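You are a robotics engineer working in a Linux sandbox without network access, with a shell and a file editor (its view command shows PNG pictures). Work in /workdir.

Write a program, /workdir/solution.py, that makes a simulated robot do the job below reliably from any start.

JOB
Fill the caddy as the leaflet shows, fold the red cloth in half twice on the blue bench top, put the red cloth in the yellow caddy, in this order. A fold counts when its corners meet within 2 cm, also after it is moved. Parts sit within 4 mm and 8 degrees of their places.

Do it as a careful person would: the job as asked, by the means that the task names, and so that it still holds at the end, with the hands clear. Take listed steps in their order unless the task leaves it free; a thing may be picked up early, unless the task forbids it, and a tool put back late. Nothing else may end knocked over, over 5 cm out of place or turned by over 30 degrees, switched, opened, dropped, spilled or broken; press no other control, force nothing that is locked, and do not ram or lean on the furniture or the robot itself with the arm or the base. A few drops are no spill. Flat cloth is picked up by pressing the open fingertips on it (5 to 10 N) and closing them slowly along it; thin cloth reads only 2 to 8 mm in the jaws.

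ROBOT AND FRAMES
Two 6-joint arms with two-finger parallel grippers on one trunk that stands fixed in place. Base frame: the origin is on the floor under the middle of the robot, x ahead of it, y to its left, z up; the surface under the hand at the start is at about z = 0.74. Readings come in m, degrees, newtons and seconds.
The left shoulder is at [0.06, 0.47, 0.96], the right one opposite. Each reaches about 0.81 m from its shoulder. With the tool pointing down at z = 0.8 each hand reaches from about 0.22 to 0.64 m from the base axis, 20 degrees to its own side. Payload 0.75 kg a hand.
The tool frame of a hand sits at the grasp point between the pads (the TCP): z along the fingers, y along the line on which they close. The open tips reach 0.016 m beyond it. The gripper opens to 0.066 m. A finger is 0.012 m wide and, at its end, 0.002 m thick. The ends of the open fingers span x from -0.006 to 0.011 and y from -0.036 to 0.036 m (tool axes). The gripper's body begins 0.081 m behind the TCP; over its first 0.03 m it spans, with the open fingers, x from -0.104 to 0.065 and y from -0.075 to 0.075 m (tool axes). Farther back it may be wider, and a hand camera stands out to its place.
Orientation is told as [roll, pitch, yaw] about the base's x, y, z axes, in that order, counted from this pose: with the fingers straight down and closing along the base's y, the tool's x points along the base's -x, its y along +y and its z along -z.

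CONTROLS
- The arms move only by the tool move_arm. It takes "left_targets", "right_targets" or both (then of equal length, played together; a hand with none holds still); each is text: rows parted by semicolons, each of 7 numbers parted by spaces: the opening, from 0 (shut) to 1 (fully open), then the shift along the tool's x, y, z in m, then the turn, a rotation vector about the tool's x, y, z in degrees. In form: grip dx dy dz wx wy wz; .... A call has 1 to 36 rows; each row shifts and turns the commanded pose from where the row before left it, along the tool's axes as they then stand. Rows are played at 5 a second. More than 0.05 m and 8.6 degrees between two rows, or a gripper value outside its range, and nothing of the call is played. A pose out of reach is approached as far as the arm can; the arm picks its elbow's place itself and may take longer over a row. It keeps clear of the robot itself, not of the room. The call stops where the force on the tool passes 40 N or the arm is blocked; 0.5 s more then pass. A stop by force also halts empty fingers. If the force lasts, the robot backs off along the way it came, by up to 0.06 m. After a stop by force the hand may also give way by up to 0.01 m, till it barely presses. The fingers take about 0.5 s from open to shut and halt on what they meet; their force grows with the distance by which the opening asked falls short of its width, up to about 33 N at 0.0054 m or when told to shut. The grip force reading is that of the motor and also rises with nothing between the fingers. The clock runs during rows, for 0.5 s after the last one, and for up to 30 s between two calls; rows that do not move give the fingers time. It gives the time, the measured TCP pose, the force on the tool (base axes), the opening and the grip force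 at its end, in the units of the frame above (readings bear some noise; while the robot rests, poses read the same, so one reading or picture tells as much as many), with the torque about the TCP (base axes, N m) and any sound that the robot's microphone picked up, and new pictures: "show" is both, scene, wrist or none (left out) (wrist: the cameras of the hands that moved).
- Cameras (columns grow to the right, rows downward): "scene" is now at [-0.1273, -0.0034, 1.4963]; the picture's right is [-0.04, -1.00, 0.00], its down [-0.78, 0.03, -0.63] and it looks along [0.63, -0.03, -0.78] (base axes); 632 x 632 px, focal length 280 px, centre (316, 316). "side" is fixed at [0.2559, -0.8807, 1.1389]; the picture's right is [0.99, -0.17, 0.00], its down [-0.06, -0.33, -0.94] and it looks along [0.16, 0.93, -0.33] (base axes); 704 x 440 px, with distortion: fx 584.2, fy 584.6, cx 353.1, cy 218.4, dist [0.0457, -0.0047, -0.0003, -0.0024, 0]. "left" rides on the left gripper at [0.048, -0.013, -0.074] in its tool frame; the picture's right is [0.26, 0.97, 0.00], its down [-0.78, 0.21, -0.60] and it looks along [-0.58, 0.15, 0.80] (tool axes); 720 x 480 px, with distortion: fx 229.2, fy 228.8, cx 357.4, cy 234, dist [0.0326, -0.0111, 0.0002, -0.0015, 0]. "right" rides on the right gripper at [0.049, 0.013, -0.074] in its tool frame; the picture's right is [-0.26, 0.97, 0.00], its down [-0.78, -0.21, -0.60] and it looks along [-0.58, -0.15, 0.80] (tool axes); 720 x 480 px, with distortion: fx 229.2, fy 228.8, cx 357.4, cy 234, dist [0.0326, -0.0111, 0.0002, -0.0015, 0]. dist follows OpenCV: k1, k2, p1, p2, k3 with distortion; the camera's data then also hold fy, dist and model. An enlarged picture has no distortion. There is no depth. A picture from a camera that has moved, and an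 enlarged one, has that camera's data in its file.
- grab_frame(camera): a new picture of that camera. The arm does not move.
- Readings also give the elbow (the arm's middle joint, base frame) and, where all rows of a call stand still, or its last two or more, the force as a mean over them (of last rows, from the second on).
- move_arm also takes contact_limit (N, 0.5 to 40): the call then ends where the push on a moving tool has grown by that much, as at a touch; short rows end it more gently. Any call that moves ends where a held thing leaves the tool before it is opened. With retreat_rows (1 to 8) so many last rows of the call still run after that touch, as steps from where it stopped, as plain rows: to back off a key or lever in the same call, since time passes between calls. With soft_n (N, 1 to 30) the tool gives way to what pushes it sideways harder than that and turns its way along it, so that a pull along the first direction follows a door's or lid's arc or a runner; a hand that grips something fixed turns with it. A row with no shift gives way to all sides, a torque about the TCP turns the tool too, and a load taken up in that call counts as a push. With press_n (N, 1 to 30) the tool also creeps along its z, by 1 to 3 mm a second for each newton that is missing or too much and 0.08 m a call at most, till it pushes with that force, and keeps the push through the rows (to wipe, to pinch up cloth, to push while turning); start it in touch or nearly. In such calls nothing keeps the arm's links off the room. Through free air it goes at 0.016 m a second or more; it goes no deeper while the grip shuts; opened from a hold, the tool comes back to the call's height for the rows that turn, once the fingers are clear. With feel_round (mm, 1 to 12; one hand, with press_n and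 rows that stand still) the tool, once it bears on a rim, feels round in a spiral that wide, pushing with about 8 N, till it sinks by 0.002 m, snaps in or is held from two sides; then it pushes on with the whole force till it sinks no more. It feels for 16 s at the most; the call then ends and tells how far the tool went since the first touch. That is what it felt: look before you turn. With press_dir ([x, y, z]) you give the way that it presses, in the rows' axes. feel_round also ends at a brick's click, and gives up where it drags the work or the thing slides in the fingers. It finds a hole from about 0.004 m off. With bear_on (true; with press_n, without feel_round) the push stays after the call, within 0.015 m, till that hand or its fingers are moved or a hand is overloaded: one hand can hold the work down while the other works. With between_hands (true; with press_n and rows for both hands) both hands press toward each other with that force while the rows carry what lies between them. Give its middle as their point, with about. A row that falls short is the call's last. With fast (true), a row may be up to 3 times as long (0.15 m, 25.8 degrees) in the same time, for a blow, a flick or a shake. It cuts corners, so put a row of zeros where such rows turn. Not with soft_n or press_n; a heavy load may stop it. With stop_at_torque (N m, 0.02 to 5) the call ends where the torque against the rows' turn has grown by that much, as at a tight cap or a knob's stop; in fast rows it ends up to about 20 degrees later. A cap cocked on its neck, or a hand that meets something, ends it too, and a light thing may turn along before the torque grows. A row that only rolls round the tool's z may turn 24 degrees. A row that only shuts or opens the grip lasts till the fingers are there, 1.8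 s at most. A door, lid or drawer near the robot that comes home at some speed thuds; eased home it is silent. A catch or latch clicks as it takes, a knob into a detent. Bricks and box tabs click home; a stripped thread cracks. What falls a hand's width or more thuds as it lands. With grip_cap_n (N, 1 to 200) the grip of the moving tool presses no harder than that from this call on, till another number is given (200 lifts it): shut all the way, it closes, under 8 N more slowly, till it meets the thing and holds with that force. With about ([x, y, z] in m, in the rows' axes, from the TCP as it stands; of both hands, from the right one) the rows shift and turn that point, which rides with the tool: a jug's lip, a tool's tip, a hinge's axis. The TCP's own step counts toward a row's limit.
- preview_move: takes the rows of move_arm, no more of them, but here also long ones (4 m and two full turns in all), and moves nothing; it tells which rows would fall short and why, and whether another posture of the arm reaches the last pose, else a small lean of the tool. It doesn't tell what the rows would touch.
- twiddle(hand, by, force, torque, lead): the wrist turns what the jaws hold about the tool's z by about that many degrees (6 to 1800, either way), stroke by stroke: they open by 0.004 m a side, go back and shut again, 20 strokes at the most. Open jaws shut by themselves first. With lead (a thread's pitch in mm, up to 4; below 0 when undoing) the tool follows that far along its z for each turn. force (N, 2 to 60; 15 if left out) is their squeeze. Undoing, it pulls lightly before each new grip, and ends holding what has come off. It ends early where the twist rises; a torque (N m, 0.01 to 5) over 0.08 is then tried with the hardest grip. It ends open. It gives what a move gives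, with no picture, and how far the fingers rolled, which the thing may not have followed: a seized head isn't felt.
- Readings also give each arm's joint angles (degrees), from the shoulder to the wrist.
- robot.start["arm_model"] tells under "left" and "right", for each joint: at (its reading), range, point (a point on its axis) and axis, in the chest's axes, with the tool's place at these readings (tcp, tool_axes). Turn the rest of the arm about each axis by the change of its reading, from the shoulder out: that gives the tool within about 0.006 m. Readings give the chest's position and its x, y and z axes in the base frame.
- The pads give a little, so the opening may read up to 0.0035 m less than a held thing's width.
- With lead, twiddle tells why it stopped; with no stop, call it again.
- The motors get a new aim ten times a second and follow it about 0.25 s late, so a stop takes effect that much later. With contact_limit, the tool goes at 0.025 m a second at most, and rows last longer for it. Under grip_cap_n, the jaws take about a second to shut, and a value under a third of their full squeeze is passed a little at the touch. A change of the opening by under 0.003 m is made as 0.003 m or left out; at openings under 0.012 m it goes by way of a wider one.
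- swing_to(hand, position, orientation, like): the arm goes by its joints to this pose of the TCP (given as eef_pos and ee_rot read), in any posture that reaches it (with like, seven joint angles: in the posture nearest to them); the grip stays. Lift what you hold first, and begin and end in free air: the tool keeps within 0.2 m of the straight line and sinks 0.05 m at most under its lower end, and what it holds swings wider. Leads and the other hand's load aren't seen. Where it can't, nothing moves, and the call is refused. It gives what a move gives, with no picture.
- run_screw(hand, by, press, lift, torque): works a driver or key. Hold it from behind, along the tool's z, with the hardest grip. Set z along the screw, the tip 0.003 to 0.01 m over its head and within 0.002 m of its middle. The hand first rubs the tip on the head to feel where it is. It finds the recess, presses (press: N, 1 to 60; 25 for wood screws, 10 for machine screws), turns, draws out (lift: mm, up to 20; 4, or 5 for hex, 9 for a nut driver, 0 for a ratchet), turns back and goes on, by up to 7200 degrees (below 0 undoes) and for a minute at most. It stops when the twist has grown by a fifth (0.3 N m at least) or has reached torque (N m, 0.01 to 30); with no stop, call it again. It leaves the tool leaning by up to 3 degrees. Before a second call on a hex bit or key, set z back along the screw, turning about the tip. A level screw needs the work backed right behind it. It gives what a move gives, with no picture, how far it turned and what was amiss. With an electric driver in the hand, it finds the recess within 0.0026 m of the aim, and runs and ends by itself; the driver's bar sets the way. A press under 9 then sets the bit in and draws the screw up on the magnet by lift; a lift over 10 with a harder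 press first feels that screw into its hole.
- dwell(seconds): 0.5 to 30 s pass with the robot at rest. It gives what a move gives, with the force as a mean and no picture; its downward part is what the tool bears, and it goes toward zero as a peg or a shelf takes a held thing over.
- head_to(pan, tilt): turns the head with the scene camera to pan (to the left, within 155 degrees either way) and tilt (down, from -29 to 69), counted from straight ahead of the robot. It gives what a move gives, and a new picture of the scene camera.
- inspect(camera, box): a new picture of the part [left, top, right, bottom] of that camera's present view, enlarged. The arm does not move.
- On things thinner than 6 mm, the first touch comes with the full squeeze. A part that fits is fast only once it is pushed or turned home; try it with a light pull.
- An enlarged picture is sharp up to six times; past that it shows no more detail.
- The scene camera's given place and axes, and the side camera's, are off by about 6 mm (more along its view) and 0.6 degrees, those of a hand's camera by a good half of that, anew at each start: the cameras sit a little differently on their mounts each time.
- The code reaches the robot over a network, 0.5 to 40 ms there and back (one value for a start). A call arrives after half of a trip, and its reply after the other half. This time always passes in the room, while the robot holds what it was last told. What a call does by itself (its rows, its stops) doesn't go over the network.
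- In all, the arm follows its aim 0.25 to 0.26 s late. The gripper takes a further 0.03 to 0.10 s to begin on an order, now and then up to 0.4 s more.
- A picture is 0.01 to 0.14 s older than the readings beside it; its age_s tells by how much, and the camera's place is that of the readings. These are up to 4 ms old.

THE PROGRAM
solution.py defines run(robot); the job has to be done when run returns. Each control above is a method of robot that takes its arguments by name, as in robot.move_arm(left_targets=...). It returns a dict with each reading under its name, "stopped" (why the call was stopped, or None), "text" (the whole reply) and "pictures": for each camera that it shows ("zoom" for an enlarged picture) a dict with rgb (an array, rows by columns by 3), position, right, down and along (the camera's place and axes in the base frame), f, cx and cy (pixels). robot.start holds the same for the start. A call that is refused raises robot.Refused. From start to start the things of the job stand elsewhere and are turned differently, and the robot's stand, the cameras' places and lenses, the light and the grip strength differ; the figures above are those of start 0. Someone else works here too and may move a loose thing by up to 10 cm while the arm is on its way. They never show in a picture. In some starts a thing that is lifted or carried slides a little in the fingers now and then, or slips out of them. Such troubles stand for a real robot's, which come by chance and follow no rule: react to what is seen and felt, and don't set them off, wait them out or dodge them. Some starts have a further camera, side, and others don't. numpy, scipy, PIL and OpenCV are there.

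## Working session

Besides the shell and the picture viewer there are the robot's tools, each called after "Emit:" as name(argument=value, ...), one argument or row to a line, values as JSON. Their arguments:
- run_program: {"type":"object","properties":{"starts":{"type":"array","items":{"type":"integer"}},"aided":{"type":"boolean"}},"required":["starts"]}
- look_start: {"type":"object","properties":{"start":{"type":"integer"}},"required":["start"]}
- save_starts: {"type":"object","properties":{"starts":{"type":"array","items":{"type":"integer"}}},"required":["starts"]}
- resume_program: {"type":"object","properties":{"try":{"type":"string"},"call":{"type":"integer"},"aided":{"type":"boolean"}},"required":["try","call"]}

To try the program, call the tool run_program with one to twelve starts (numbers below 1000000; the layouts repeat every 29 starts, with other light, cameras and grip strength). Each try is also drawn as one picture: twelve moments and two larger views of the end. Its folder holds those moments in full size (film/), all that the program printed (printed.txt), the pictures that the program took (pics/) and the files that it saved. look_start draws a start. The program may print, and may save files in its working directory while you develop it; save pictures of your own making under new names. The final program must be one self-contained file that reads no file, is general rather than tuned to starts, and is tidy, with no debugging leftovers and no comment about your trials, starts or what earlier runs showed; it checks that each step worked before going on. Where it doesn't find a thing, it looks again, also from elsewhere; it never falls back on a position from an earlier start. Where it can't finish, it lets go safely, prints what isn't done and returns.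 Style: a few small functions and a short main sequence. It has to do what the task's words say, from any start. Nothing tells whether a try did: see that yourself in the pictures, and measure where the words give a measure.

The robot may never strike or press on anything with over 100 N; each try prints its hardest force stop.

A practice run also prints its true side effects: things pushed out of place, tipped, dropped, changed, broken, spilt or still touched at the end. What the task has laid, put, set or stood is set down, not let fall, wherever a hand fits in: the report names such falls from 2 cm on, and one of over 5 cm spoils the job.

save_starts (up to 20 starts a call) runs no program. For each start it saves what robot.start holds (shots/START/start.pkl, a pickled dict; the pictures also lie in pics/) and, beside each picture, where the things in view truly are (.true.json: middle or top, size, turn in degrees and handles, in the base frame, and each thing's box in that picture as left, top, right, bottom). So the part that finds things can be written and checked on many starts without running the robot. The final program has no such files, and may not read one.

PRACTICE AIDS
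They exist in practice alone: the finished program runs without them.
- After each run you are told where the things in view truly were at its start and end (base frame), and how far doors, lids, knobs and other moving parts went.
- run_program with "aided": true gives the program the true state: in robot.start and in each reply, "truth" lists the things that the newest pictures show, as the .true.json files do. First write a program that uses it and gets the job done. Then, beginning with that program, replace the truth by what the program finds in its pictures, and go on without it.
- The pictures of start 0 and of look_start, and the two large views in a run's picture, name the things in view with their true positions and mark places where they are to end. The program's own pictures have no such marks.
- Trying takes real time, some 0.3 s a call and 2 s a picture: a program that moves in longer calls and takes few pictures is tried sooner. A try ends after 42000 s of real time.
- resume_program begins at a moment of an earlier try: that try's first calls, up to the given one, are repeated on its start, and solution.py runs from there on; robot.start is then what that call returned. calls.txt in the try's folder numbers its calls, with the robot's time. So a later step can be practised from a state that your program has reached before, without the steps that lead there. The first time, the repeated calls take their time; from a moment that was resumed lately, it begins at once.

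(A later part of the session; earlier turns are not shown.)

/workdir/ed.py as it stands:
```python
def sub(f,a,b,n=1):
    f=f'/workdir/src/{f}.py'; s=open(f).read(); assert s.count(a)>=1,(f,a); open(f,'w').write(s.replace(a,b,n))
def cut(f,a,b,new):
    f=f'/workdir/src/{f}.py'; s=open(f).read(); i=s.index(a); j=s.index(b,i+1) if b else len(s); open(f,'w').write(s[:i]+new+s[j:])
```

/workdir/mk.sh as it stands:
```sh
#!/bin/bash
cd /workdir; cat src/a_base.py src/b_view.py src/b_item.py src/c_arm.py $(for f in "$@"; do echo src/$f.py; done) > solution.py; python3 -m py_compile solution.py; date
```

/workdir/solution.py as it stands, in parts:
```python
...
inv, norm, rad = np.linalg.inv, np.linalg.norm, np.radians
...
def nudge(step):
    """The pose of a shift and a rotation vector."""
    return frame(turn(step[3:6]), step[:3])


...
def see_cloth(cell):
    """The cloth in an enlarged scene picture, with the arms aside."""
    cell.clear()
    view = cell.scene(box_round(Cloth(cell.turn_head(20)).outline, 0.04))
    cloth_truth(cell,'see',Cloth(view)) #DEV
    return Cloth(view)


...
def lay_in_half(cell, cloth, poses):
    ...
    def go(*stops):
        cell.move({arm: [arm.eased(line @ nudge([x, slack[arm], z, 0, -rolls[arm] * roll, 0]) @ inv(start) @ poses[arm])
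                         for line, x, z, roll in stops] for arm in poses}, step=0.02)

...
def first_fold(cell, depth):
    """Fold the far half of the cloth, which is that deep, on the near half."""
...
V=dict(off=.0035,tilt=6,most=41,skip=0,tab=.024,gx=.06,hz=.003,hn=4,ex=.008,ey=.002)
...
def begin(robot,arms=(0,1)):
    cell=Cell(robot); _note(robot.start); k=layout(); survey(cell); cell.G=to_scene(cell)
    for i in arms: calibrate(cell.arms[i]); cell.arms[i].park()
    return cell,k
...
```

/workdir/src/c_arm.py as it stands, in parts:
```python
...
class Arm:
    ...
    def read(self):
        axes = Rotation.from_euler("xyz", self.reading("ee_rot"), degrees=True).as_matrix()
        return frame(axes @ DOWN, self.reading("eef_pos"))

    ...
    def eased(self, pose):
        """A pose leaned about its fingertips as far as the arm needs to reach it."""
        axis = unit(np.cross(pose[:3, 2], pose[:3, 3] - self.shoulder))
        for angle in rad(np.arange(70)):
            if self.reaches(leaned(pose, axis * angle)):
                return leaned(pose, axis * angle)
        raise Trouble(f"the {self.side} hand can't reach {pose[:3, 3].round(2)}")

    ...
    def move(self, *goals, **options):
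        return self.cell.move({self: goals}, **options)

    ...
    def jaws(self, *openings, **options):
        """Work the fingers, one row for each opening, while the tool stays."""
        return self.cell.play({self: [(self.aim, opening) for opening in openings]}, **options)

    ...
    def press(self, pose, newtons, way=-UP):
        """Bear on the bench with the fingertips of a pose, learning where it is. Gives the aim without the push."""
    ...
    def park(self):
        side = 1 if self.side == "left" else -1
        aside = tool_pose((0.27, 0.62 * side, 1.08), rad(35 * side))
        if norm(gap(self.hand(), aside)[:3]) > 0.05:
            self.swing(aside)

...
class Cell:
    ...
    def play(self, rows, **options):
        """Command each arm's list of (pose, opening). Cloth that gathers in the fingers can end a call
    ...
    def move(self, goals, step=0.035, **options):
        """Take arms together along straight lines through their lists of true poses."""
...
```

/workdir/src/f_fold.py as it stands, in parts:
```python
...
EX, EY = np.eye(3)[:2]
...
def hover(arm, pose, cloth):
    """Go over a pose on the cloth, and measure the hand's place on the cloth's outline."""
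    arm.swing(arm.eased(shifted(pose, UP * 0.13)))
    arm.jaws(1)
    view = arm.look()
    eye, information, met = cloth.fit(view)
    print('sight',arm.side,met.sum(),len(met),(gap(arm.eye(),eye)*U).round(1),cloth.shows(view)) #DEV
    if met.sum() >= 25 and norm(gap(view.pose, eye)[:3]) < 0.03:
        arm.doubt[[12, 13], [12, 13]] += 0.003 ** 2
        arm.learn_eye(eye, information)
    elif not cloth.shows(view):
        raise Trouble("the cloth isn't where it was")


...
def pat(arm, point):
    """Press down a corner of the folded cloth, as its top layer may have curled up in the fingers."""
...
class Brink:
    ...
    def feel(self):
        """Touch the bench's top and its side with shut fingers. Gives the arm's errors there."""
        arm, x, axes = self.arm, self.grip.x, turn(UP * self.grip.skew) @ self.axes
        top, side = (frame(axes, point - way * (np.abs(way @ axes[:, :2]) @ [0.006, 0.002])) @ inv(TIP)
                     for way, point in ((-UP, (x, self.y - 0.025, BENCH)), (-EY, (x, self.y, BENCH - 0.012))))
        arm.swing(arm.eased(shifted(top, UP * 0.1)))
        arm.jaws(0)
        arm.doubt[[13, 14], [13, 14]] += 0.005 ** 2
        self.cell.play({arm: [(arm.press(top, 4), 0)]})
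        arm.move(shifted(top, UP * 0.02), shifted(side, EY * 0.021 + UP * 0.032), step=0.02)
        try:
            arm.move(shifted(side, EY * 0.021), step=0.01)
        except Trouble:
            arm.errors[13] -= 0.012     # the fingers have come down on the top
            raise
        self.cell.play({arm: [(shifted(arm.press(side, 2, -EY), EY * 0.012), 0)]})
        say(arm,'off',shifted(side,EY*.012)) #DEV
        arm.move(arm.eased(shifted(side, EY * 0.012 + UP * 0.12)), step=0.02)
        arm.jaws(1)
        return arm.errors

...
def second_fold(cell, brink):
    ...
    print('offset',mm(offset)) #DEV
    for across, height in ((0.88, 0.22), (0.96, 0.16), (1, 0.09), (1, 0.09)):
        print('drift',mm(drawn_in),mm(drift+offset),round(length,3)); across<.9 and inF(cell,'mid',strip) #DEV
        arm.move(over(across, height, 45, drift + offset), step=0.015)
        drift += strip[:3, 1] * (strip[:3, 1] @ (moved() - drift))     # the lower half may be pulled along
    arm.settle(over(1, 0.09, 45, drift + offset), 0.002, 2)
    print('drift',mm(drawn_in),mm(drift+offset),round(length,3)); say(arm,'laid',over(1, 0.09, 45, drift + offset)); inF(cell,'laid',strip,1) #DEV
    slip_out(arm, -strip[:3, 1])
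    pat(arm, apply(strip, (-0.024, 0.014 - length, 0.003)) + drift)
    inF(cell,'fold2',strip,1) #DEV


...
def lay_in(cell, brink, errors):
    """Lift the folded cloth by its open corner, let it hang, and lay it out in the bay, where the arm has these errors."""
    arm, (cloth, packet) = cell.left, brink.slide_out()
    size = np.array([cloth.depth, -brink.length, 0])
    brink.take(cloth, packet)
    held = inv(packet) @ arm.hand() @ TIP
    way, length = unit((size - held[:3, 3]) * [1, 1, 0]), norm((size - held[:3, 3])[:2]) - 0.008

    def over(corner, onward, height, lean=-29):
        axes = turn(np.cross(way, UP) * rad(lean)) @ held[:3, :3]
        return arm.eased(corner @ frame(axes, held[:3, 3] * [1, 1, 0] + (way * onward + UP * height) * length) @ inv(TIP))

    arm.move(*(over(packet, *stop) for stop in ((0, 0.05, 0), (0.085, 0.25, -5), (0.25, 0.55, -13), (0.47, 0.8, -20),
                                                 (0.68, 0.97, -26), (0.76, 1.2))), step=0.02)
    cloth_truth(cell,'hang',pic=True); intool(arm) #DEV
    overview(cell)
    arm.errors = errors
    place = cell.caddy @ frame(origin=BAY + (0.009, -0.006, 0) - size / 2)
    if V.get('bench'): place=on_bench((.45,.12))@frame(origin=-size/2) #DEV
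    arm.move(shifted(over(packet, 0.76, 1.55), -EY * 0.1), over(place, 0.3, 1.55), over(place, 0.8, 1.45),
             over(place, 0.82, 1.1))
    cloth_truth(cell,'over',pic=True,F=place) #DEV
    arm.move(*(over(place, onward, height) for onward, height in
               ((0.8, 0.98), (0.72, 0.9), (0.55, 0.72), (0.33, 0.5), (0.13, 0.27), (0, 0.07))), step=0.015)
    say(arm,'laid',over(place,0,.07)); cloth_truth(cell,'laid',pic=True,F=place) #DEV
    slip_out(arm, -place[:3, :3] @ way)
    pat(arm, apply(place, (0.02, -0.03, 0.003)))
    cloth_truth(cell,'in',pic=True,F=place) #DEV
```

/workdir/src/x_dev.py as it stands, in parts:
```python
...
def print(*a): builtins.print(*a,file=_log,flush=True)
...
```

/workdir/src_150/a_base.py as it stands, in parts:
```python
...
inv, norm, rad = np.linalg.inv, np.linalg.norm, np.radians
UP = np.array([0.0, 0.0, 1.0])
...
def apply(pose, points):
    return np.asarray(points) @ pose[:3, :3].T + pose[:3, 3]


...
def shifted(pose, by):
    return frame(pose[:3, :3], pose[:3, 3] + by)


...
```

```bash
cd /workdir && python3 - <<'E'
from ed import *
sub('f_fold','''    pat(arm, apply(strip, (-0.024, 0.014 - length, 0.003)) + drift)
''','''    arm.park() #DEV
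''')
sub('f_fold','pat(arm, apply(place, (0.02, -0.03, 0.003)))','pat(arm, apply(place, (0.02, -0.03, 0.01)))')
cut('f_fold','''        try:
            arm.move(shifted(side, EY * 0.021), step=0.01)''','''        arm.jaws(1)
        return arm.errors''','''        try:
            arm.move(shifted(side, EY * 0.021), step=0.01)
            self.cell.play({arm: [(shifted(arm.press(side, 2, -EY), EY * 0.012), 0)]})
        except Trouble:
            arm.errors[13] -= 0.007     # the fingers have met the bench too soon
            raise
        finally:
            arm.move(*(arm.eased(shifted(side, EY * 0.012 + UP * height)) for height in (0.025, 0.12)), step=0.02)
''')
E
sed -n '/def feel(self)/,/def slide_out/p' src/f_fold.py; for r in runs/15[34]_start*; do echo "$r $(grep -E '^C (see|fold2|laid|prepat|in|bay|shut) ' $r/log.txt | sed -E 's/^C ([a-z0-9]+) .* S ([0-9]+) pairs ([0-9]+) ([0-9]+).*/\1:\2(\3,\4)/' | uniq | tr '\n' ' ' | cut -c1-330)"; done | head -8; grep -n "def cloth_truth" -A16 src/x_dev*.py | cut -c1-260;  grep -n "def inF" -A8 src/x_dev*.py | cut -c1-260
```

```text
    def feel(self):
        """Touch the bench's top and its side with shut fingers. Gives the arm's errors there."""
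        arm, x, axes = self.arm, self.grip.x, turn(UP * self.grip.skew) @ self.axes
        top, side = (frame(axes, point - way * (np.abs(way @ axes[:, :2]) @ [0.006, 0.002])) @ inv(TIP)
                     for way, point in ((-UP, (x, self.y - 0.025, BENCH)), (-EY, (x, self.y, BENCH - 0.012))))
        arm.swing(arm.eased(shifted(top, UP * 0.1)))
        arm.jaws(0)
        arm.doubt[[13, 14], [13, 14]] += 0.005 ** 2
        self.cell.play({arm: [(arm.press(top, 4), 0)]})
        arm.move(shifted(top, UP * 0.02), shifted(side, EY * 0.021 + UP * 0.032), step=0.02)
        try:
            arm.move(shifted(side, EY * 0.021), step=0.01)
            self.cell.play({arm: [(shifted(arm.press(side, 2, -EY), EY * 0.012), 0)]})
        except Trouble:
            arm.errors[13] -= 0.007     # the fingers have met the bench too soon
            raise
        finally:
            arm.move(*(arm.eased(shifted(side, EY * 0.012 + UP * height)) for height in (0.025, 0.12)), step=0.02)
        arm.jaws(1)
        return arm.errors

    def slide_out(self):
runs/153_start120 see:493(298,300) see:487(299,292) see:489(299,294) see:392(10,11) see:390(12,11) see:385(14,11) see:12(8,12) 
runs/153_start149 see:493(298,300) see:484(299,288) see:488(298,294) see:392(10,10) see:389(13,11) see:389(13,10) see:387(14,10) see:12(6,11) see:12(6,9) see:16(4,8) laid:12(5,11) in:10(3,10) see:10(3,10) bay:10(3,10) see:13(4,13) bay:13(4,13) 
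runs/153_start33 see:493(298,300) see:488(299,293) see:490(298,295) see:394(13,12) see:392(14,12) see:388(16,11) see:18(15,14) see:20(15,14) see:21(16,13) laid:21(15,15) in:24(16,14) see:24(16,14) bay:24(16,14) see:22(12,15) bay:22(12,15) 
runs/153_start331 see:492(299,299) see:393(12,13) see:388(14,13) see:14(5,14) see:12(4,12) see:17(4,12) laid:13(4,12) in:11(4,11) see:11(4,11) bay:11(4,11) see:11(3,11) bay:11(3,11) 
runs/153_start332 see:492(298,298) see:489(298,294) see:396(14,15) see:393(17,15) see:392(17,15) see:23(12,15) see:22(12,15) see:21(9,15) laid:24(10,17) in:22(10,15) see:22(10,15) bay:22(10,15) see:21(10,14) bay:21(10,14) 
runs/153_start333 see:493(299,299) see:489(298,298) see:393(13,11) see:389(15,12) see:13(8,12) see:14(6,12) see:16(5,11) laid:13(6,13) in:16(4,13) see:16(4,13) bay:16(4,13) see:16(4,12) bay:16(4,12) 
runs/153_start334 see:493(300,299) see:489(299,298) see:395(13,13) see:387(18,13) see:16(13,15) see:15(12,15) see:17(12,13) laid:16(10,15) in:16(11,15) see:16(11,15) bay:16(11,15) see:15(11,15) bay:15(11,15) 
runs/153_start335 see:492(299,298) see:489(299,299) see:393(12,11) see:389(15,12) see:13(5,13) see:14(6,14) see:15(6,13) laid:14(4,14) in:14(4,14) see:14(4,14) bay:14(4,14) see:17(2,17) bay:17(2,17) 
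src/x_dev2.py:5:def cloth_truth(cell,tag,seen=None,pic=False,F=None):
src/x_dev2.py-6-    if not TRUTH: return
src/x_dev2.py-7-    if pic:
src/x_dev2.py-8-        m=apply(cell.G,TRUTH['red cloth']['centre']); t=cell.left.tip(); m=(m+t)/2 if t[2]<1.06 else m; m[2]=.8; cell.scene(m+np.array([[-.15,.25,-.06],[.15,-.25,0],[.15,.2,.14],[-.15,-.25,-.06]]))
src/x_dev2.py-9-    c=own(cell); t=TRUTH['red cloth']
src/x_dev2.py-10-    print('C',tag,cell.reply['time_s'],mm(c[0]-[0,0,BENCH]),'rel',mm(c[1:]-c[0]),'S',spread(c),'pairs',spread(c[[0,3]]),spread(c[[1,2]]),t['top_z'],t['lies_open'],
src/x_dev2.py-11-      '' if F is None else ('inF',mm(apply(inv(F),c)[:,:2].mean(0)),mm(apply(inv(F),apply(cell.G,t['corners']))[:,:2])))
src/x_dev2.py-12-    if seen is not None: print('  seen',mm((seen.corners-apply(cell.G,t['corners'])[[np.argmin(norm(apply(cell.G,t['corners'])-k,axis=1)) for k in seen.corners]])[:,:2]),'box-own',mm((seen.corner(0)-c[0])[:2]),mm((seen.corner(1)-c[1])[:2]),'si
src/x_dev2.py-13-def intool(arm):
src/x_dev2.py-14-    if TRUTH: print('  tool',mm(apply(inv(arm.hand()@TIP),own(arm.cell))),arm.reading('finger_gap'),arm.reading('gripper_force'))
src/x_dev2.py-15-def caddy_truth(cell,pose):
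src/x_dev2.py-16-    if not TRUTH: return
src/x_dev2.py-17-    t=TRUTH['yellow caddyT']; T=cell.G@frame(turn(UP*rad(t['yaw'])),(*t['top'][:2],BENCH))@frame(origin=(.028,0,0))
src/x_dev2.py-18-    print('caddy',T[:2,3],t['yaw'],'off plan',(gap(pose,T)*U).round()[[0,1,5]],'seen',(gap(T,cell.caddy)*U).round()[[0,1,5]],[np.r_[e[0],e[2]].round().astype(int).tolist() for p in PARTS for e in [err(cell,p,seat(T,p))] if e])
src/x_dev2.py-19-def begin(robot,arms=(0,1)):
src/x_dev2.py-20-    cell=Cell(robot); _note(robot.start); k=layout(); survey(cell); cell.G=to_scene(cell)
src/x_dev2.py-21-    for i in arms: calibrate(cell.arms[i]); cell.arms[i].park()
src/x_dev2.py:32:def inF(cell,tag,F,pic=False):
src/x_dev2.py-33-    if not TRUTH: return
src/x_dev2.py-34-    if pic: cell.scene(apply(F,[[-.18,.03,0],[.05,-.42,0],[.05,.03,.2],[-.18,-.42,0]]))
src/x_dev2.py-35-    c=apply(inv(F),own(cell)); print('F',tag,mm(c[[0,3,1,2]]),'d',mm((c[[0,3]].mean(0)-c[[1,2]].mean(0))[:2]),'S',spread(c),cell.left.reading('finger_gap'))
src/x_dev2.py-36-def ab(cell,poses):
src/x_dev2.py-37-    if not TRUTH: return
src/x_dev2.py-38-    cell.view=cell.scene(box_round(cell.cloth.outline,.04)); c=own(cell); out=[]
src/x_dev2.py-39-    for arm,n,f in ((cell.left,0,3),(cell.right,1,2)):
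src/x_dev2.py-40-        u=unit(c[f]-c[n]); t=arm.tip(); out.append(np.array([(t-c[n])@u,(c[f]-t)@u]))
```

```bash
cd /workdir && cat > t110.py <<'E'
import re,glob,sys,numpy as np
for f in sorted(sum((glob.glob(f'runs/{r}_start*/log.txt') for r in sys.argv[1:]),[])):
    L=open(f).read().split('\n'); out=[]
    def vec(l): r=np.array(eval(re.search(r'rel (\[\[.*?\]\])',l)[1])); return r
    C=[l for l in L if l.startswith('C see')]
    h=[l for l in C if 350<int(re.search(r' S (\d+)',l)[1])<420]
    if h:
        for l in (h[0],h[-1]):
            r=vec(l); u=-r[0]/np.linalg.norm(r[0]); a=np.cross(u,[0,0,1]); R=np.array([a,u,[0,0,1]])
            out.append(str((R@r[2]).round().astype(int).tolist())+str((R@(r[1]-r[0])).round().astype(int).tolist()))
    F=[l for l in L if l.startswith('F fold2')]
    if F:
        c=np.array(eval(re.search(r'(\[\[.*?\]\])',F[-1])[1])); out.append('F2 '+str((c[[0,1,3]]-c[2]).tolist())+' S'+re.search(r' S (\d+)',F[-1])[1])
    B=[l for l in L if l.startswith('C bay')]
    if B: out.append('end'+re.search(r' S (\d+)',B[-1])[1])
    print(f[5:8],f.split('start')[1][:-8],' '.join(out).replace(', ',','))
E
python3 t110.py 153 154
```

```text
153 120 [1,-10,2][4,-10,1] [3,-7,12][4,-10,1] F2 [[0,-10,5],[4,-3,4],[2,-12,1]] S12
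153 149 [1,-10,1][0,-10,1] [4,-9,10][0,-10,1] F2 [[3,-10,7],[6,-5,3],[-1,-10,2]] S12 end13
153 33 [5,-12,1][-2,-12,1] [7,-9,12][-1,-11,1] F2 [[-11,-14,5],[0,-5,4],[-3,-14,1]] S18 end22
153 331 [5,-11,1][6,-11,1] [6,-7,11][7,-11,1] F2 [[6,-7,5],[10,-4,4],[6,-12,2]] S14 end11
153 332 [3,-14,2][-4,-14,0] [3,-10,13][-4,-14,0] F2 [[-11,-18,9],[-6,-9,3],[-5,-14,1]] S23 end21
153 333 [4,-12,1][5,-10,1] [4,-8,12][4,-11,1] F2 [[2,-4,8],[4,2,4],[5,-11,1]] S13 end16
153 334 [2,-13,2][0,-13,0] [3,-7,17][0,-13,1] F2 [[-6,-14,5],[-1,-2,4],[-2,-15,0]] S16 end15
153 335 [4,-11,1][3,-11,1] [4,-8,12][3,-12,1] F2 [[2,-7,5],[5,-3,4],[2,-13,1]] S13 end17
153 336 [5,-11,1][6,-11,1] [4,-7,12][6,-11,1] F2 [[1,-2,7],[6,1,4],[6,-10,2]] S13 end19
153 337 [2,-13,2][0,-13,0] [2,-9,12][0,-13,1] F2 [[-4,-12,4],[0,-3,3],[-1,-13,2]] S13 end12
153 338 [7,-14,1][2,-13,1] [7,-10,12][1,-13,1] F2 [[-11,-10,5],[1,-3,4],[-2,-16,0]] S16 end18
153 62 [2,-14,2][0,-13,0] [5,-10,14][0,-14,0] F2 [[-10,-11,5],[-2,1,3],[-1,-15,1]] S17 end17
154 120 [6,-14,2][-5,-13,1] [7,-12,12][-6,-13,1] F2 [[-8,-16,5],[1,-1,4],[-6,-13,2]] S19
154 178 [-1,-13,2][-1,-11,1] [2,-10,10][-1,-11,1] F2 [[3,-12,5],[3,-2,3],[-1,-12,1]] S13 end14
154 339 [1,-11,2][3,-11,1] [1,-3,18][3,-11,1] F2 [[9,-10,5],[8,-5,4],[3,-12,2]] S14 end17
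154 340 [6,-13,1][11,-13,1] [5,-9,12][10,-13,1] F2 [[6,-7,5],[10,-4,4],[9,-13,2]] S16 end14
154 341 [4,-11,1][3,-11,1] [4,-8,13][3,-11,1] F2 [[1,-6,6],[4,-2,4],[3,-12,1]] S12 end14
154 342 [5,-14,2][0,-14,0] [6,-6,21][-1,-14,0] F2 [[-5,-14,5],[3,-2,4],[-2,-16,0]] S16 end23
154 343 [5,-14,2][-3,-14,0] [5,-10,14][-2,-15,0] F2 [[-9,-13,7],[-4,-3,3],[-2,-15,0]] S17 end17
154 344 [0,-10,2][3,-9,1] [0,-6,12][1,-9,1] F2 [[2,-4,11],[0,-2,4],[2,-9,2]] S12 end7
154 345 
154 346 
154 347 [1,-14,2][-2,-12,0] [2,-11,12][-3,-13,0] F2 [[0,-10,4],[3,1,3],[-3,-13,0]] S16 end17
154 348 [7,-14,2][1,-13,1] [6,-11,13][0,-13,1] F2 [[-5,-7,9],[0,1,3],[0,-13,1]] S14 end17
```

```bash
cd /workdir && sed -n '36,62p' src/x_dev2.py | cut -c1-420; cat > t111.py <<'E'
import re,glob,sys,numpy as np
rows=[]
for f in sorted(glob.glob('runs/1[45][0-9]_start*/log.txt')):
    L=open(f).read().split('\n')
    i=[i for i,l in enumerate(L) if l.startswith('C see') and 350<int(re.search(r' S (\d+)',l)[1])<420]
    if not i: continue
    i=i[0]; Q=[l for l in L[:i] if l.startswith('Q ')]; D=[l for l in L[:i] if l.startswith('drawn')]; C=[l for l in L[:i] if l.startswith('C see')]
    if not Q or not C: continue
    r=np.array(eval(re.search(r'rel (\[\[.*?\]\])',L[i])[1])); u=-r[0]/np.linalg.norm(r[0]); a=np.cross(u,[0,0,1]); R=np.array([a,u,[0,0,1]])
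    r0=np.array(eval(re.search(r'rel (\[\[.*?\]\])',C[-1])[1])); p0=eval(re.search(r'(\[.*?\]) rel',C[-1])[1]); p1=eval(re.search(r'(\[.*?\]) rel',L[i])[1])
    l,rr=R@r[2],R@(r[1]-r[0])
    rows.append(((l[1]+rr[1])/2,f"{f[5:8]} {f.split('start')[1][:-8]:>3} lat {(l[1]+rr[1])/2:5.1f} L{l[0]:3.0f} R{rr[0]:3.0f} yaw0 {np.degrees(np.arctan2(r0[0,0],-r0[0,1])):5.1f} yaw1 {np.degrees(np.arctan2(r[0,0],-r[0,1])):5.1f} dy {p1[1]-p0[1]:4d} {Q[-1][3:].replace(', ',',')}"))
for _,s in sorted(rows): print(s)
E
python3 t111.py
```

```text
def ab(cell,poses):
    if not TRUTH: return
    cell.view=cell.scene(box_round(cell.cloth.outline,.04)); c=own(cell); out=[]
    for arm,n,f in ((cell.left,0,3),(cell.right,1,2)):
        u=unit(c[f]-c[n]); t=arm.tip(); out.append(np.array([(t-c[n])@u,(c[f]-t)@u]))
    return np.array(out)
def pack(v): return dict(rgb=cv2.imencode('.png',v.rgb.astype(np.uint8))[1],pose=v.pose,focal=v.focal,centre=v.centre,dist=v.dist)
def pinch_note(cell,poses,A):
    if not TRUTH: return
    C=ab(cell,poses)
    print('Q',*[f"| t{np.degrees(np.arccos(-poses[a][2,2])):.0f} {mm(A[i,0]-A[i,1])} {mm(A[i]-C[i])} ={mm(C[i,0]-C[i,1])} g{a.reading('finger_gap')*1e4:.0f}" for i,a in enumerate(poses)])
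    pickle.dump(dict(before=pack(cell.cloth.view),after=pack(cell.view),tips=[a.tip() for a in poses],own=own(cell),A=A,C=C,gaps=[a.reading('finger_gap') for a in poses]),open('pinch.pkl','ab'))
def lnote(cell,tag):
    if not TRUTH: return
    cell.scene([[.28,-.03,.74],[.6,-.03,.74],[.55,.25,.92],[.28,.25,.74]]); c=own(cell); l,r=cell.left.tip(),cell.right.tip()
    print('L',tag,'left',mm(c[0]-l),mm(c[3]-l),'right',mm(c[1]-r),mm(c[2]-r),'pairs',spread(c[[0,3]]),spread(c[[1,2]]),'bend',[round(float(a.bend(a.hand())),2) for a in cell.arms])
def land_note(cell,poses):
    c=cell.cloth
    print('land',[(round(float((a.tip()-(p@TIP)[:3,3])@c.ahead*1e3),1),round(float((a.tip()-(p@TIP)[:3,3])@c.leftward*1e3),1),round(float(np.degrees(gap(p,a.hand())[3:]@c.leftward)),1)) for a,p in poses.items()])
    if V.get('cross'):
        for a,k in ((cell.right,[0,3]),(cell.left,[1,2])): a.look(box_round(c.corners[k],np.array([.015,0,.01])))
145 299 lat -17.4 L  4 R-16 yaw0   3.0 yaw1   0.6 dy   86  t6 -4 [26,16] =-13 g18 | t6 -7 [18,22] =-4 g24
148 311 lat -17.3 L  6 R-17 yaw0   3.8 yaw1   2.1 dy  138  t6 13 [28,20] =5 g20 | t6 3 [19,19] =3 g21
146 304 lat -16.5 L  6 R -3 yaw0  -1.2 yaw1  -0.6 dy   61  t6 12 [20,16] =8 g19 | t6 7 [15,21] =12 g22
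146 302 lat -15.0 L  5 R  4 yaw0   3.9 yaw1   0.3 dy  144  t6 2 [18,18] =1 g19 | t6 -4 [13,22] =5 g21
146 289 lat -14.5 L  3 R -0 yaw0   8.7 yaw1   1.5 dy   85  t6 4 [22,18] =0 g20 | t8 4 [18,19] =5 g23
150 326 lat -14.5 L  6 R -8 yaw0  -1.2 yaw1   1.4 dy  128  t6 13 [22,16] =6 g22 | t6 5 [20,20] =6 g22
146 282 lat -14.1 L  9 R -4 yaw0  -2.9 yaw1   1.5 dy  124  t6 3 [21,18] =0 g20 | t6 4 [18,17] =3 g20
154 342 lat -14.0 L  5 R -0 yaw0   1.3 yaw1   1.2 dy   67  t6 0 [21,20] =-1 g26 | t6 -4 [17,22] =0 g23
154 343 lat -14.0 L  5 R -3 yaw0   4.2 yaw1   0.8 dy   16  t6 -11 [18,18] =-12 g21 | t22 -6 [16,18] =-4 g24
153 332 lat -14.0 L  3 R -4 yaw0  -1.7 yaw1   1.2 dy   -7  t6 -1 [21,19] =-3 g19 | t16 -4 [15,21] =2 g24
148 308 lat -13.6 L  6 R -1 yaw0  -0.8 yaw1   2.0 dy   -3  t6 -1 [19,26] =6 g20 | t12 2 [24,15] =-7 g22
153 338 lat -13.6 L  7 R  2 yaw0   2.2 yaw1   0.9 dy  137  t6 8 [23,17] =3 g20 | t6 1 [19,21] =3 g20
154 348 lat -13.6 L  7 R  1 yaw0   0.3 yaw1   0.7 dy   -4  t6 3 [23,19] =-1 g20 | t8 -3 [18,20] =-1 g20
153  62 lat -13.5 L  2 R -0 yaw0   2.9 yaw1   0.9 dy   12  t6 0 [20,15] =-4 g18 | t26 1 [16,20] =5 g21
149 306 lat -13.5 L  3 R -1 yaw0  -3.0 yaw1   0.6 dy   72  t6 -10 [15,21] =-4 g20 | t6 -11 [14,24] =-1 g23
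149 252 lat -13.5 L  4 R -2 yaw0   0.1 yaw1   0.3 dy   28  t6 -7 [19,23] =-3 g21 | t6 -3 [19,20] =-2 g24
154 120 lat -13.5 L  6 R -5 yaw0  -0.2 yaw1   0.0 dy   -8  t6 -2 [23,21] =-4 g22 | t28 4 [23,16] =-2 g22
146 297 lat -13.5 L  5 R  4 yaw0   3.8 yaw1  -0.1 dy  142  t6 5 [23,16] =-2 g20 | t6 -4 [14,25] =7 g22
144 285 lat -13.5 L  5 R  0 yaw0   5.4 yaw1  -0.3 dy   26  t6 5 [29,18] =-6 g25 | t14 -1 [17,25] =7 g22
144 289 lat -13.2 L 11 R  4 yaw0   5.5 yaw1   1.3 dy   70  t6 4 [21,20] =4 g20 | t6 10 [22,17] =6 g20
145 302 lat -13.1 L  6 R -0 yaw0   0.3 yaw1   1.2 dy  130  t6 8 [22,20] =5 g21 | t6 -5 [17,25] =3 g22
149 313 lat -13.0 L  4 R -0 yaw0  -2.0 yaw1   0.8 dy   49  t6 -5 [16,20] =-1 g20 | t6 -5 [14,21] =2 g23
153 337 lat -13.0 L  2 R -0 yaw0  -0.3 yaw1   1.3 dy   -1  t6 10 [21,25] =15 g21 | t12 10 [20,16] =6 g21
150 319 lat -13.0 L  0 R -2 yaw0  -3.0 yaw1  -0.1 dy  -19  t6 -1 [16,17] =0 g20 | t12 4 [19,18] =2 g18
153 334 lat -13.0 L  2 R -0 yaw0   9.0 yaw1   0.1 dy   42  t6 -13 [22,22] =-14 g21 | t20 -8 [18,24] =-1 g24
154 347 lat -13.0 L  1 R -2 yaw0   5.4 yaw1   1.3 dy   68  t6 3 [20,20] =2 g22 | t6 4 [20,21] =6 g24
154 340 lat -12.7 L  6 R 11 yaw0   6.9 yaw1  -2.4 dy  125  t6 5 [25,18] =-2 g23 | t6 -5 [17,21] =0 g22
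145 296 lat -12.6 L  8 R  5 yaw0   5.5 yaw1   1.3 dy  195  t6 11 [22,19] =8 g23 | t6 -1 [15,23] =7 g23
144 291 lat -12.6 L  6 R -0 yaw0  -0.3 yaw1   1.8 dy    0  t6 19 [27,19] =10 g20 | t8 2 [19,22] =5 g23
150 324 lat -12.5 L  5 R  4 yaw0  -0.9 yaw1   0.6 dy   -5  t6 6 [19,20] =7 g22 | t10 7 [21,20] =5 g22
150 325 lat -12.5 L  1 R  2 yaw0   5.4 yaw1   1.5 dy  185  t6 3 [20,20] =3 g26 | t6 0 [21,21] =0 g24
150 327 lat -12.5 L  5 R -0 yaw0  -1.7 yaw1   0.4 dy   -4  t6 -10 [20,22] =-8 g25 | t12 1 [19,18] =-1 g19
148 312 lat -12.5 L  3 R -2 yaw0   6.0 yaw1   0.5 dy   94  t6 -4 [22,20] =-6 g26 | t6 -3 [18,22] =0 g26
145 303 lat -12.5 L -0 R  1 yaw0   0.6 yaw1   0.3 dy    1  t6 5 [18,17] =4 g20 | t16 0 [17,20] =4 g20
149 311 lat -12.5 L  5 R  4 yaw0   4.2 yaw1  -0.3 dy  134  t6 3 [21,23] =4 g23 | t6 4 [20,20] =4 g23
150 330 lat -12.1 L  5 R  3 yaw0   2.8 yaw1   1.5 dy   11  t6 4 [18,24] =11 g20 | t14 10 [20,19] =9 g24
145 297 lat -12.0 L  5 R -0 yaw0   1.8 yaw1   0.8 dy  135  t6 8 [27,18] =-2 g20 | t6 0 [18,25] =6 g22
149 299 lat -12.0 L  4 R -1 yaw0   2.8 yaw1   0.7 dy   88  t6 -5 [22,21] =-5 g24 | t6 -8 [18,23] =-3 g24
148 313 lat -12.0 L  4 R  2 yaw0   1.5 yaw1   0.1 dy   69  t6 9 [26,18] =1 g25 | t6 1 [21,23] =3 g22
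148 314 lat -12.0 L  1 R  4 yaw0   5.1 yaw1   0.0 dy   29  t6 -4 [27,20] =-11 g24 | t14 7 [26,15] =-4 g24
153  33 lat -12.0 L  5 R -2 yaw0   0.8 yaw1   0.0 dy   -6  t6 1 [23,22] =0 g25 | t30 0 [21,19] =-1 g23
154 178 lat -12.0 L -1 R -1 yaw0   0.0 yaw1   0.0 dy  -11  t6 3 [24,22] =0 g19 | t28 3 [20,18] =1 g22
144 292 lat -12.0 L  0 R  4 yaw0   1.5 yaw1  -0.3 dy  -54  t6 -7 [23,20] =-10 g23 | t22 -5 [17,19] =-4 g21
150 320 lat -12.0 L  4 R  2 yaw0   0.3 yaw1  -0.3 dy   -1  t6 6 [22,22] =6 g23 | t8 3 [17,21] =7 g21
144 283 lat -12.0 L  3 R -8 yaw0   7.4 yaw1   0.8 dy  105  t6 4 [29,15] =-10 g23 | t6 -10 [17,23] =-4 g23
148 259 lat -11.7 L  8 R 11 yaw0  -0.9 yaw1  -1.5 dy  -12  t6 -1 [26,16] =-11 g20 | t14 5 [22,13] =-4 g24
145 300 lat -11.6 L  4 R  2 yaw0   3.0 yaw1   1.0 dy    1  t6 4 [24,21] =0 g20 | t14 -2 [18,22] =2 g23
148 260 lat -11.5 L  4 R  3 yaw0   5.4 yaw1   0.6 dy   57  t6 -6 [23,21] =-7 g18 | t6 5 [23,14] =-4 g23
145 301 lat -11.5 L  3 R  5 yaw0   3.0 yaw1   0.4 dy    5  t6 2 [23,21] =1 g22 | t6 2 [18,21] =4 g23
144 288 lat -11.5 L  3 R  2 yaw0  -0.7 yaw1   0.3 dy   -8  t6 -4 [20,17] =-7 g21 | t12 0 [20,17] =-2 g24
150 328 lat -11.5 L  1 R  4 yaw0   2.8 yaw1  -0.6 dy   96  t6 -3 [19,22] =1 g22 | t6 -3 [19,22] =0 g25
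148 306 lat -11.4 L  1 R  7 yaw0  -2.4 yaw1  -1.6 dy   67  t6 9 [27,19] =1 g23 | t6 5 [22,19] =2 g23
151  62 lat -11.1 L  5 R  4 yaw0  -1.1 yaw1   0.9 dy   -1  t6 5 [24,20] =0 g24 | t26 2 [17,21] =5 g18
150 318 lat -11.0 L  3 R  2 yaw0   5.5 yaw1   0.8 dy   46  t6 -10 [19,21] =-8 g20 | t6 -6 [20,22] =-4 g23
154 339 lat -11.0 L  1 R  3 yaw0   0.1 yaw1   0.6 dy   20  t6 -13 [17,25] =-6 g19 | t6 -4 [22,17] =-10 g22
154 341 lat -11.0 L  4 R  3 yaw0   8.1 yaw1   0.3 dy  100  t6 4 [24,20] =0 g25 | t6 1 [20,20] =2 g23
153 336 lat -11.0 L  5 R  6 yaw0  -0.9 yaw1   0.1 dy   -4  t6 -1 [24,22] =-3 g20 | t8 -2 [17,18] =-1 g20
150 322 lat -11.0 L  5 R  4 yaw0   4.5 yaw1   0.1 dy  -10  t6 4 [25,22] =1 g21 | t22 1 [17,20] =4 g24
145 293 lat -11.0 L  2 R  4 yaw0   3.4 yaw1   0.1 dy  -17  t6 11 [24,21] =8 g26 | t18 4 [19,22] =7 g22
144 284 lat -11.0 L  2 R  0 yaw0   1.2 yaw1  -0.3 dy   56  t6 -5 [24,23] =-5 g25 | t6 -7 [21,21] =-6 g25
153 335 lat -11.0 L  4 R  3 yaw0  -3.0 yaw1  -0.1 dy   68  t6 1 [21,22] =1 g21 | t6 3 [21,19] =1 g23
153 333 lat -11.0 L  4 R  5 yaw0  -2.4 yaw1  -0.1 dy   34  t6 0 [21,21] =-1 g18 | t6 -1 [19,21] =0 g22
153 331 lat -11.0 L  5 R  6 yaw0   1.0 yaw1  -0.1 dy  122  t6 -2 [23,22] =-3 g25 | t6 -2 [18,20] =0 g23
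144 287 lat -11.0 L  5 R  6 yaw0  -0.5 yaw1  -0.4 dy   -3  t6 5 [26,19] =-2 g28 | t10 -1 [17,20] =2 g24
151  91 lat -11.0 L  2 R  5 yaw0  -0.9 yaw1  -0.7 dy   -9  t6 -11 [19,22] =-9 g16 | t28 -5 [18,19] =-4 g24
149 302 lat -10.7 L  5 R 13 yaw0   0.2 yaw1  -1.9 dy  129  t6 10 [22,16] =5 g19 | t6 9 [21,18] =7 g21
144 282 lat -10.5 L  5 R  2 yaw0   4.2 yaw1   0.6 dy  134  t6 14 [29,17] =1 g20 | t6 -5 [15,26] =6 g23
145 298 lat -10.5 L  3 R  1 yaw0  -2.3 yaw1   0.7 dy   -4  t6 0 [27,17] =-10 g20 | t14 -7 [19,18] =-8 g24
148 147 lat -10.5 L  3 R  6 yaw0   0.9 yaw1   0.3 dy  -29  t6 1 [19,22] =5 g20 | t16 7 [22,17] =2 g20
145 295 lat -10.5 L  2 R  6 yaw0  -0.3 yaw1   0.3 dy    0  t6 7 [22,22] =8 g19 | t6 2 [18,18] =1 g23
150 329 lat -10.5 L  4 R  6 yaw0   3.3 yaw1   0.1 dy    0  t6 0 [19,21] =1 g25 | t12 6 [23,16] =-1 g23
151   4 lat -10.5 L  6 R  4 yaw0  -0.9 yaw1   0.1 dy   -8  t6 -12 [23,21] =-13 g20 | t30 -10 [19,19] =-10 g23
148 315 lat -10.5 L  2 R  5 yaw0   2.8 yaw1  -0.3 dy   -6  t6 2 [22,24] =5 g22 | t14 8 [21,19] =6 g25
144 286 lat -10.0 L  2 R  3 yaw0   3.4 yaw1   0.3 dy  -29  t6 -2 [18,21] =2 g20 | t20 -7 [18,22] =-3 g20
153 149 lat -10.0 L  1 R -0 yaw0   0.2 yaw1   0.4 dy   -3  t6 -4 [24,22] =-6 g19 | t28 -3 [19,19] =-2 g21
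145 305 lat -10.0 L  2 R  4 yaw0   6.9 yaw1   0.0 dy   43  t6 -15 [21,22] =-15 g20 | t6 -15 [18,24] =-9 g20
153 120 lat -10.0 L  1 R  4 yaw0  -0.3 yaw1  -0.1 dy   -1  t6 -7 [21,23] =-4 g18 | t28 0 [19,18] =0 g22
149 289 lat -10.0 L  3 R  3 yaw0   5.4 yaw1  -0.1 dy   67  t6 11 [23,18] =6 g23 | t6 3 [18,20] =5 g23
144 290 lat  -9.5 L -0 R  2 yaw0   7.5 yaw1   0.3 dy  -24  t6 22 [27,18] =13 g20 | t20 4 [18,22] =8 g20
151  33 lat  -9.5 L  1 R  4 yaw0  -0.8 yaw1   0.0 dy   -5  t6 -4 [23,23] =-4 g21 | t26 3 [21,15] =-2 g23
154 344 lat  -9.5 L  0 R  3 yaw0   2.5 yaw1  -0.1 dy  -16  t6 5 [23,16] =-1 g25 | t16 0 [19,20] =1 g22
145 304 lat  -6.2 L-38 R -2 yaw0  -6.4 yaw1   0.8 dy   51  t6 9 [22,48] =36 g19 | t6 6 [16,20] =10 g22
```

```bash
cd /workdir && cp -r src src_155 && python3 - <<'E'
from ed import *
sub('f_fold','''        cell.move({arm: [arm.eased(line @ nudge([x, slack[arm], z, 0, -rolls[arm] * roll, 0]) @ inv(start) @ poses[arm])''',
'''        cell.move({arm: [arm.eased(line @ nudge([x, slack[arm] + V.get('drift',0)*x, z*(1+V.get('tz',0)*(arm is cell.left)*(V.get('tz',0)>0)-V.get('tz',0)*(arm is cell.right)*(V.get('tz',0)<0)), 0, -rolls[arm] * roll, 0]) @ inv(start) @ poses[arm])''')
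E
cat > src/n2.py <<'E'
@guarded
def run(robot):
    cell,k=begin(robot); cell.caddy=shifted(cell.caddy,-EY*.3); depth=see_cloth(cell).depth
    V.update([dict(drift=.2),dict(drift=-.2),dict(tz=.1),dict(tz=-.1)][KS.index(k)%4]); print('VAR',V)
    first_fold(cell,depth); see_cloth(cell)
KS=[s%29 for s in (252,289,299,302,304,305,306,311,312,313,259,260)]
E
python3 -c "print([s%29 for s in (252,289,299,302,304,305,306,311,312,313,259,260,147,308,314,315)])"; grep -n "def layout" -A6 src/x_dev*.py | cut -c1-300; grep -n "^def run" -A14 runs/148_start259/solution.py | tail -16 | cut -c1-260
```

```text
[20, 28, 9, 12, 14, 15, 16, 21, 22, 23, 27, 28, 2, 18, 24, 25]
src/x_dev.py:19:def layout():
src/x_dev.py-20-    return int(np.argmin(norm(LAYS-[*TRUTH['yellow caddy']['centre'][:2],*TRUTH['red cloth']['centre'][:2]],axis=1)))
src/x_dev.py-21-def say(arm,tag='',goal=None):
src/x_dev.py-22-    H=arm.hand()
src/x_dev.py-23-    print(tag,arm.side[0],'t',arm.cell.reply['time_s'],H[:3,3],'' if goal is None else (gap(goal,H)*U).round(1),'F',arm.reading('force'),'gap',arm.reading('finger_gap'),arm.reading('gripper_force'))
src/x_dev.py-24-def to_scene(cell):
src/x_dev.py-25-    t=TRUTH['yellow caddy']; return cell.caddy@inv(frame(turn(UP*rad(t['yaw'])),(*t['centre'][:2],BENCH)))
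1977:def run(robot):
1978-    global hover
1979-    cell,k=begin(robot); real=hover; V['cross']=1
1980-    def hover(arm,pose,cloth):
1981-        real(arm,pose,cloth); p=(pose@TIP)[:3,3]
1982-        if arm is cell.left and abs(np.degrees(np.arccos(-pose[2,2]))-6)<.5 and (p-cloth.middle)@cloth.leftward>.15:
1983-            keep_=arm.errors
1984-            try: align(arm,pose,cloth,p-cloth.leftward*.025,cloth.ahead)
1985-            except Trouble as t: print(t); arm.jaws(1)
1986-            arm.errors=keep_; arm.move(arm.eased(shifted(pose,UP*.13)))
1987-    flat=see_cloth(cell); first_fold(cell,flat.depth); see_cloth(cell)
```

```bash
cd /workdir && sed -i 's/259,260)/259,314)/' src/n2.py && ./mk.sh d_fill e_haul f_fold x_dev x_dev2 n2
```

```text
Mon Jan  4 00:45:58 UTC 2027
```

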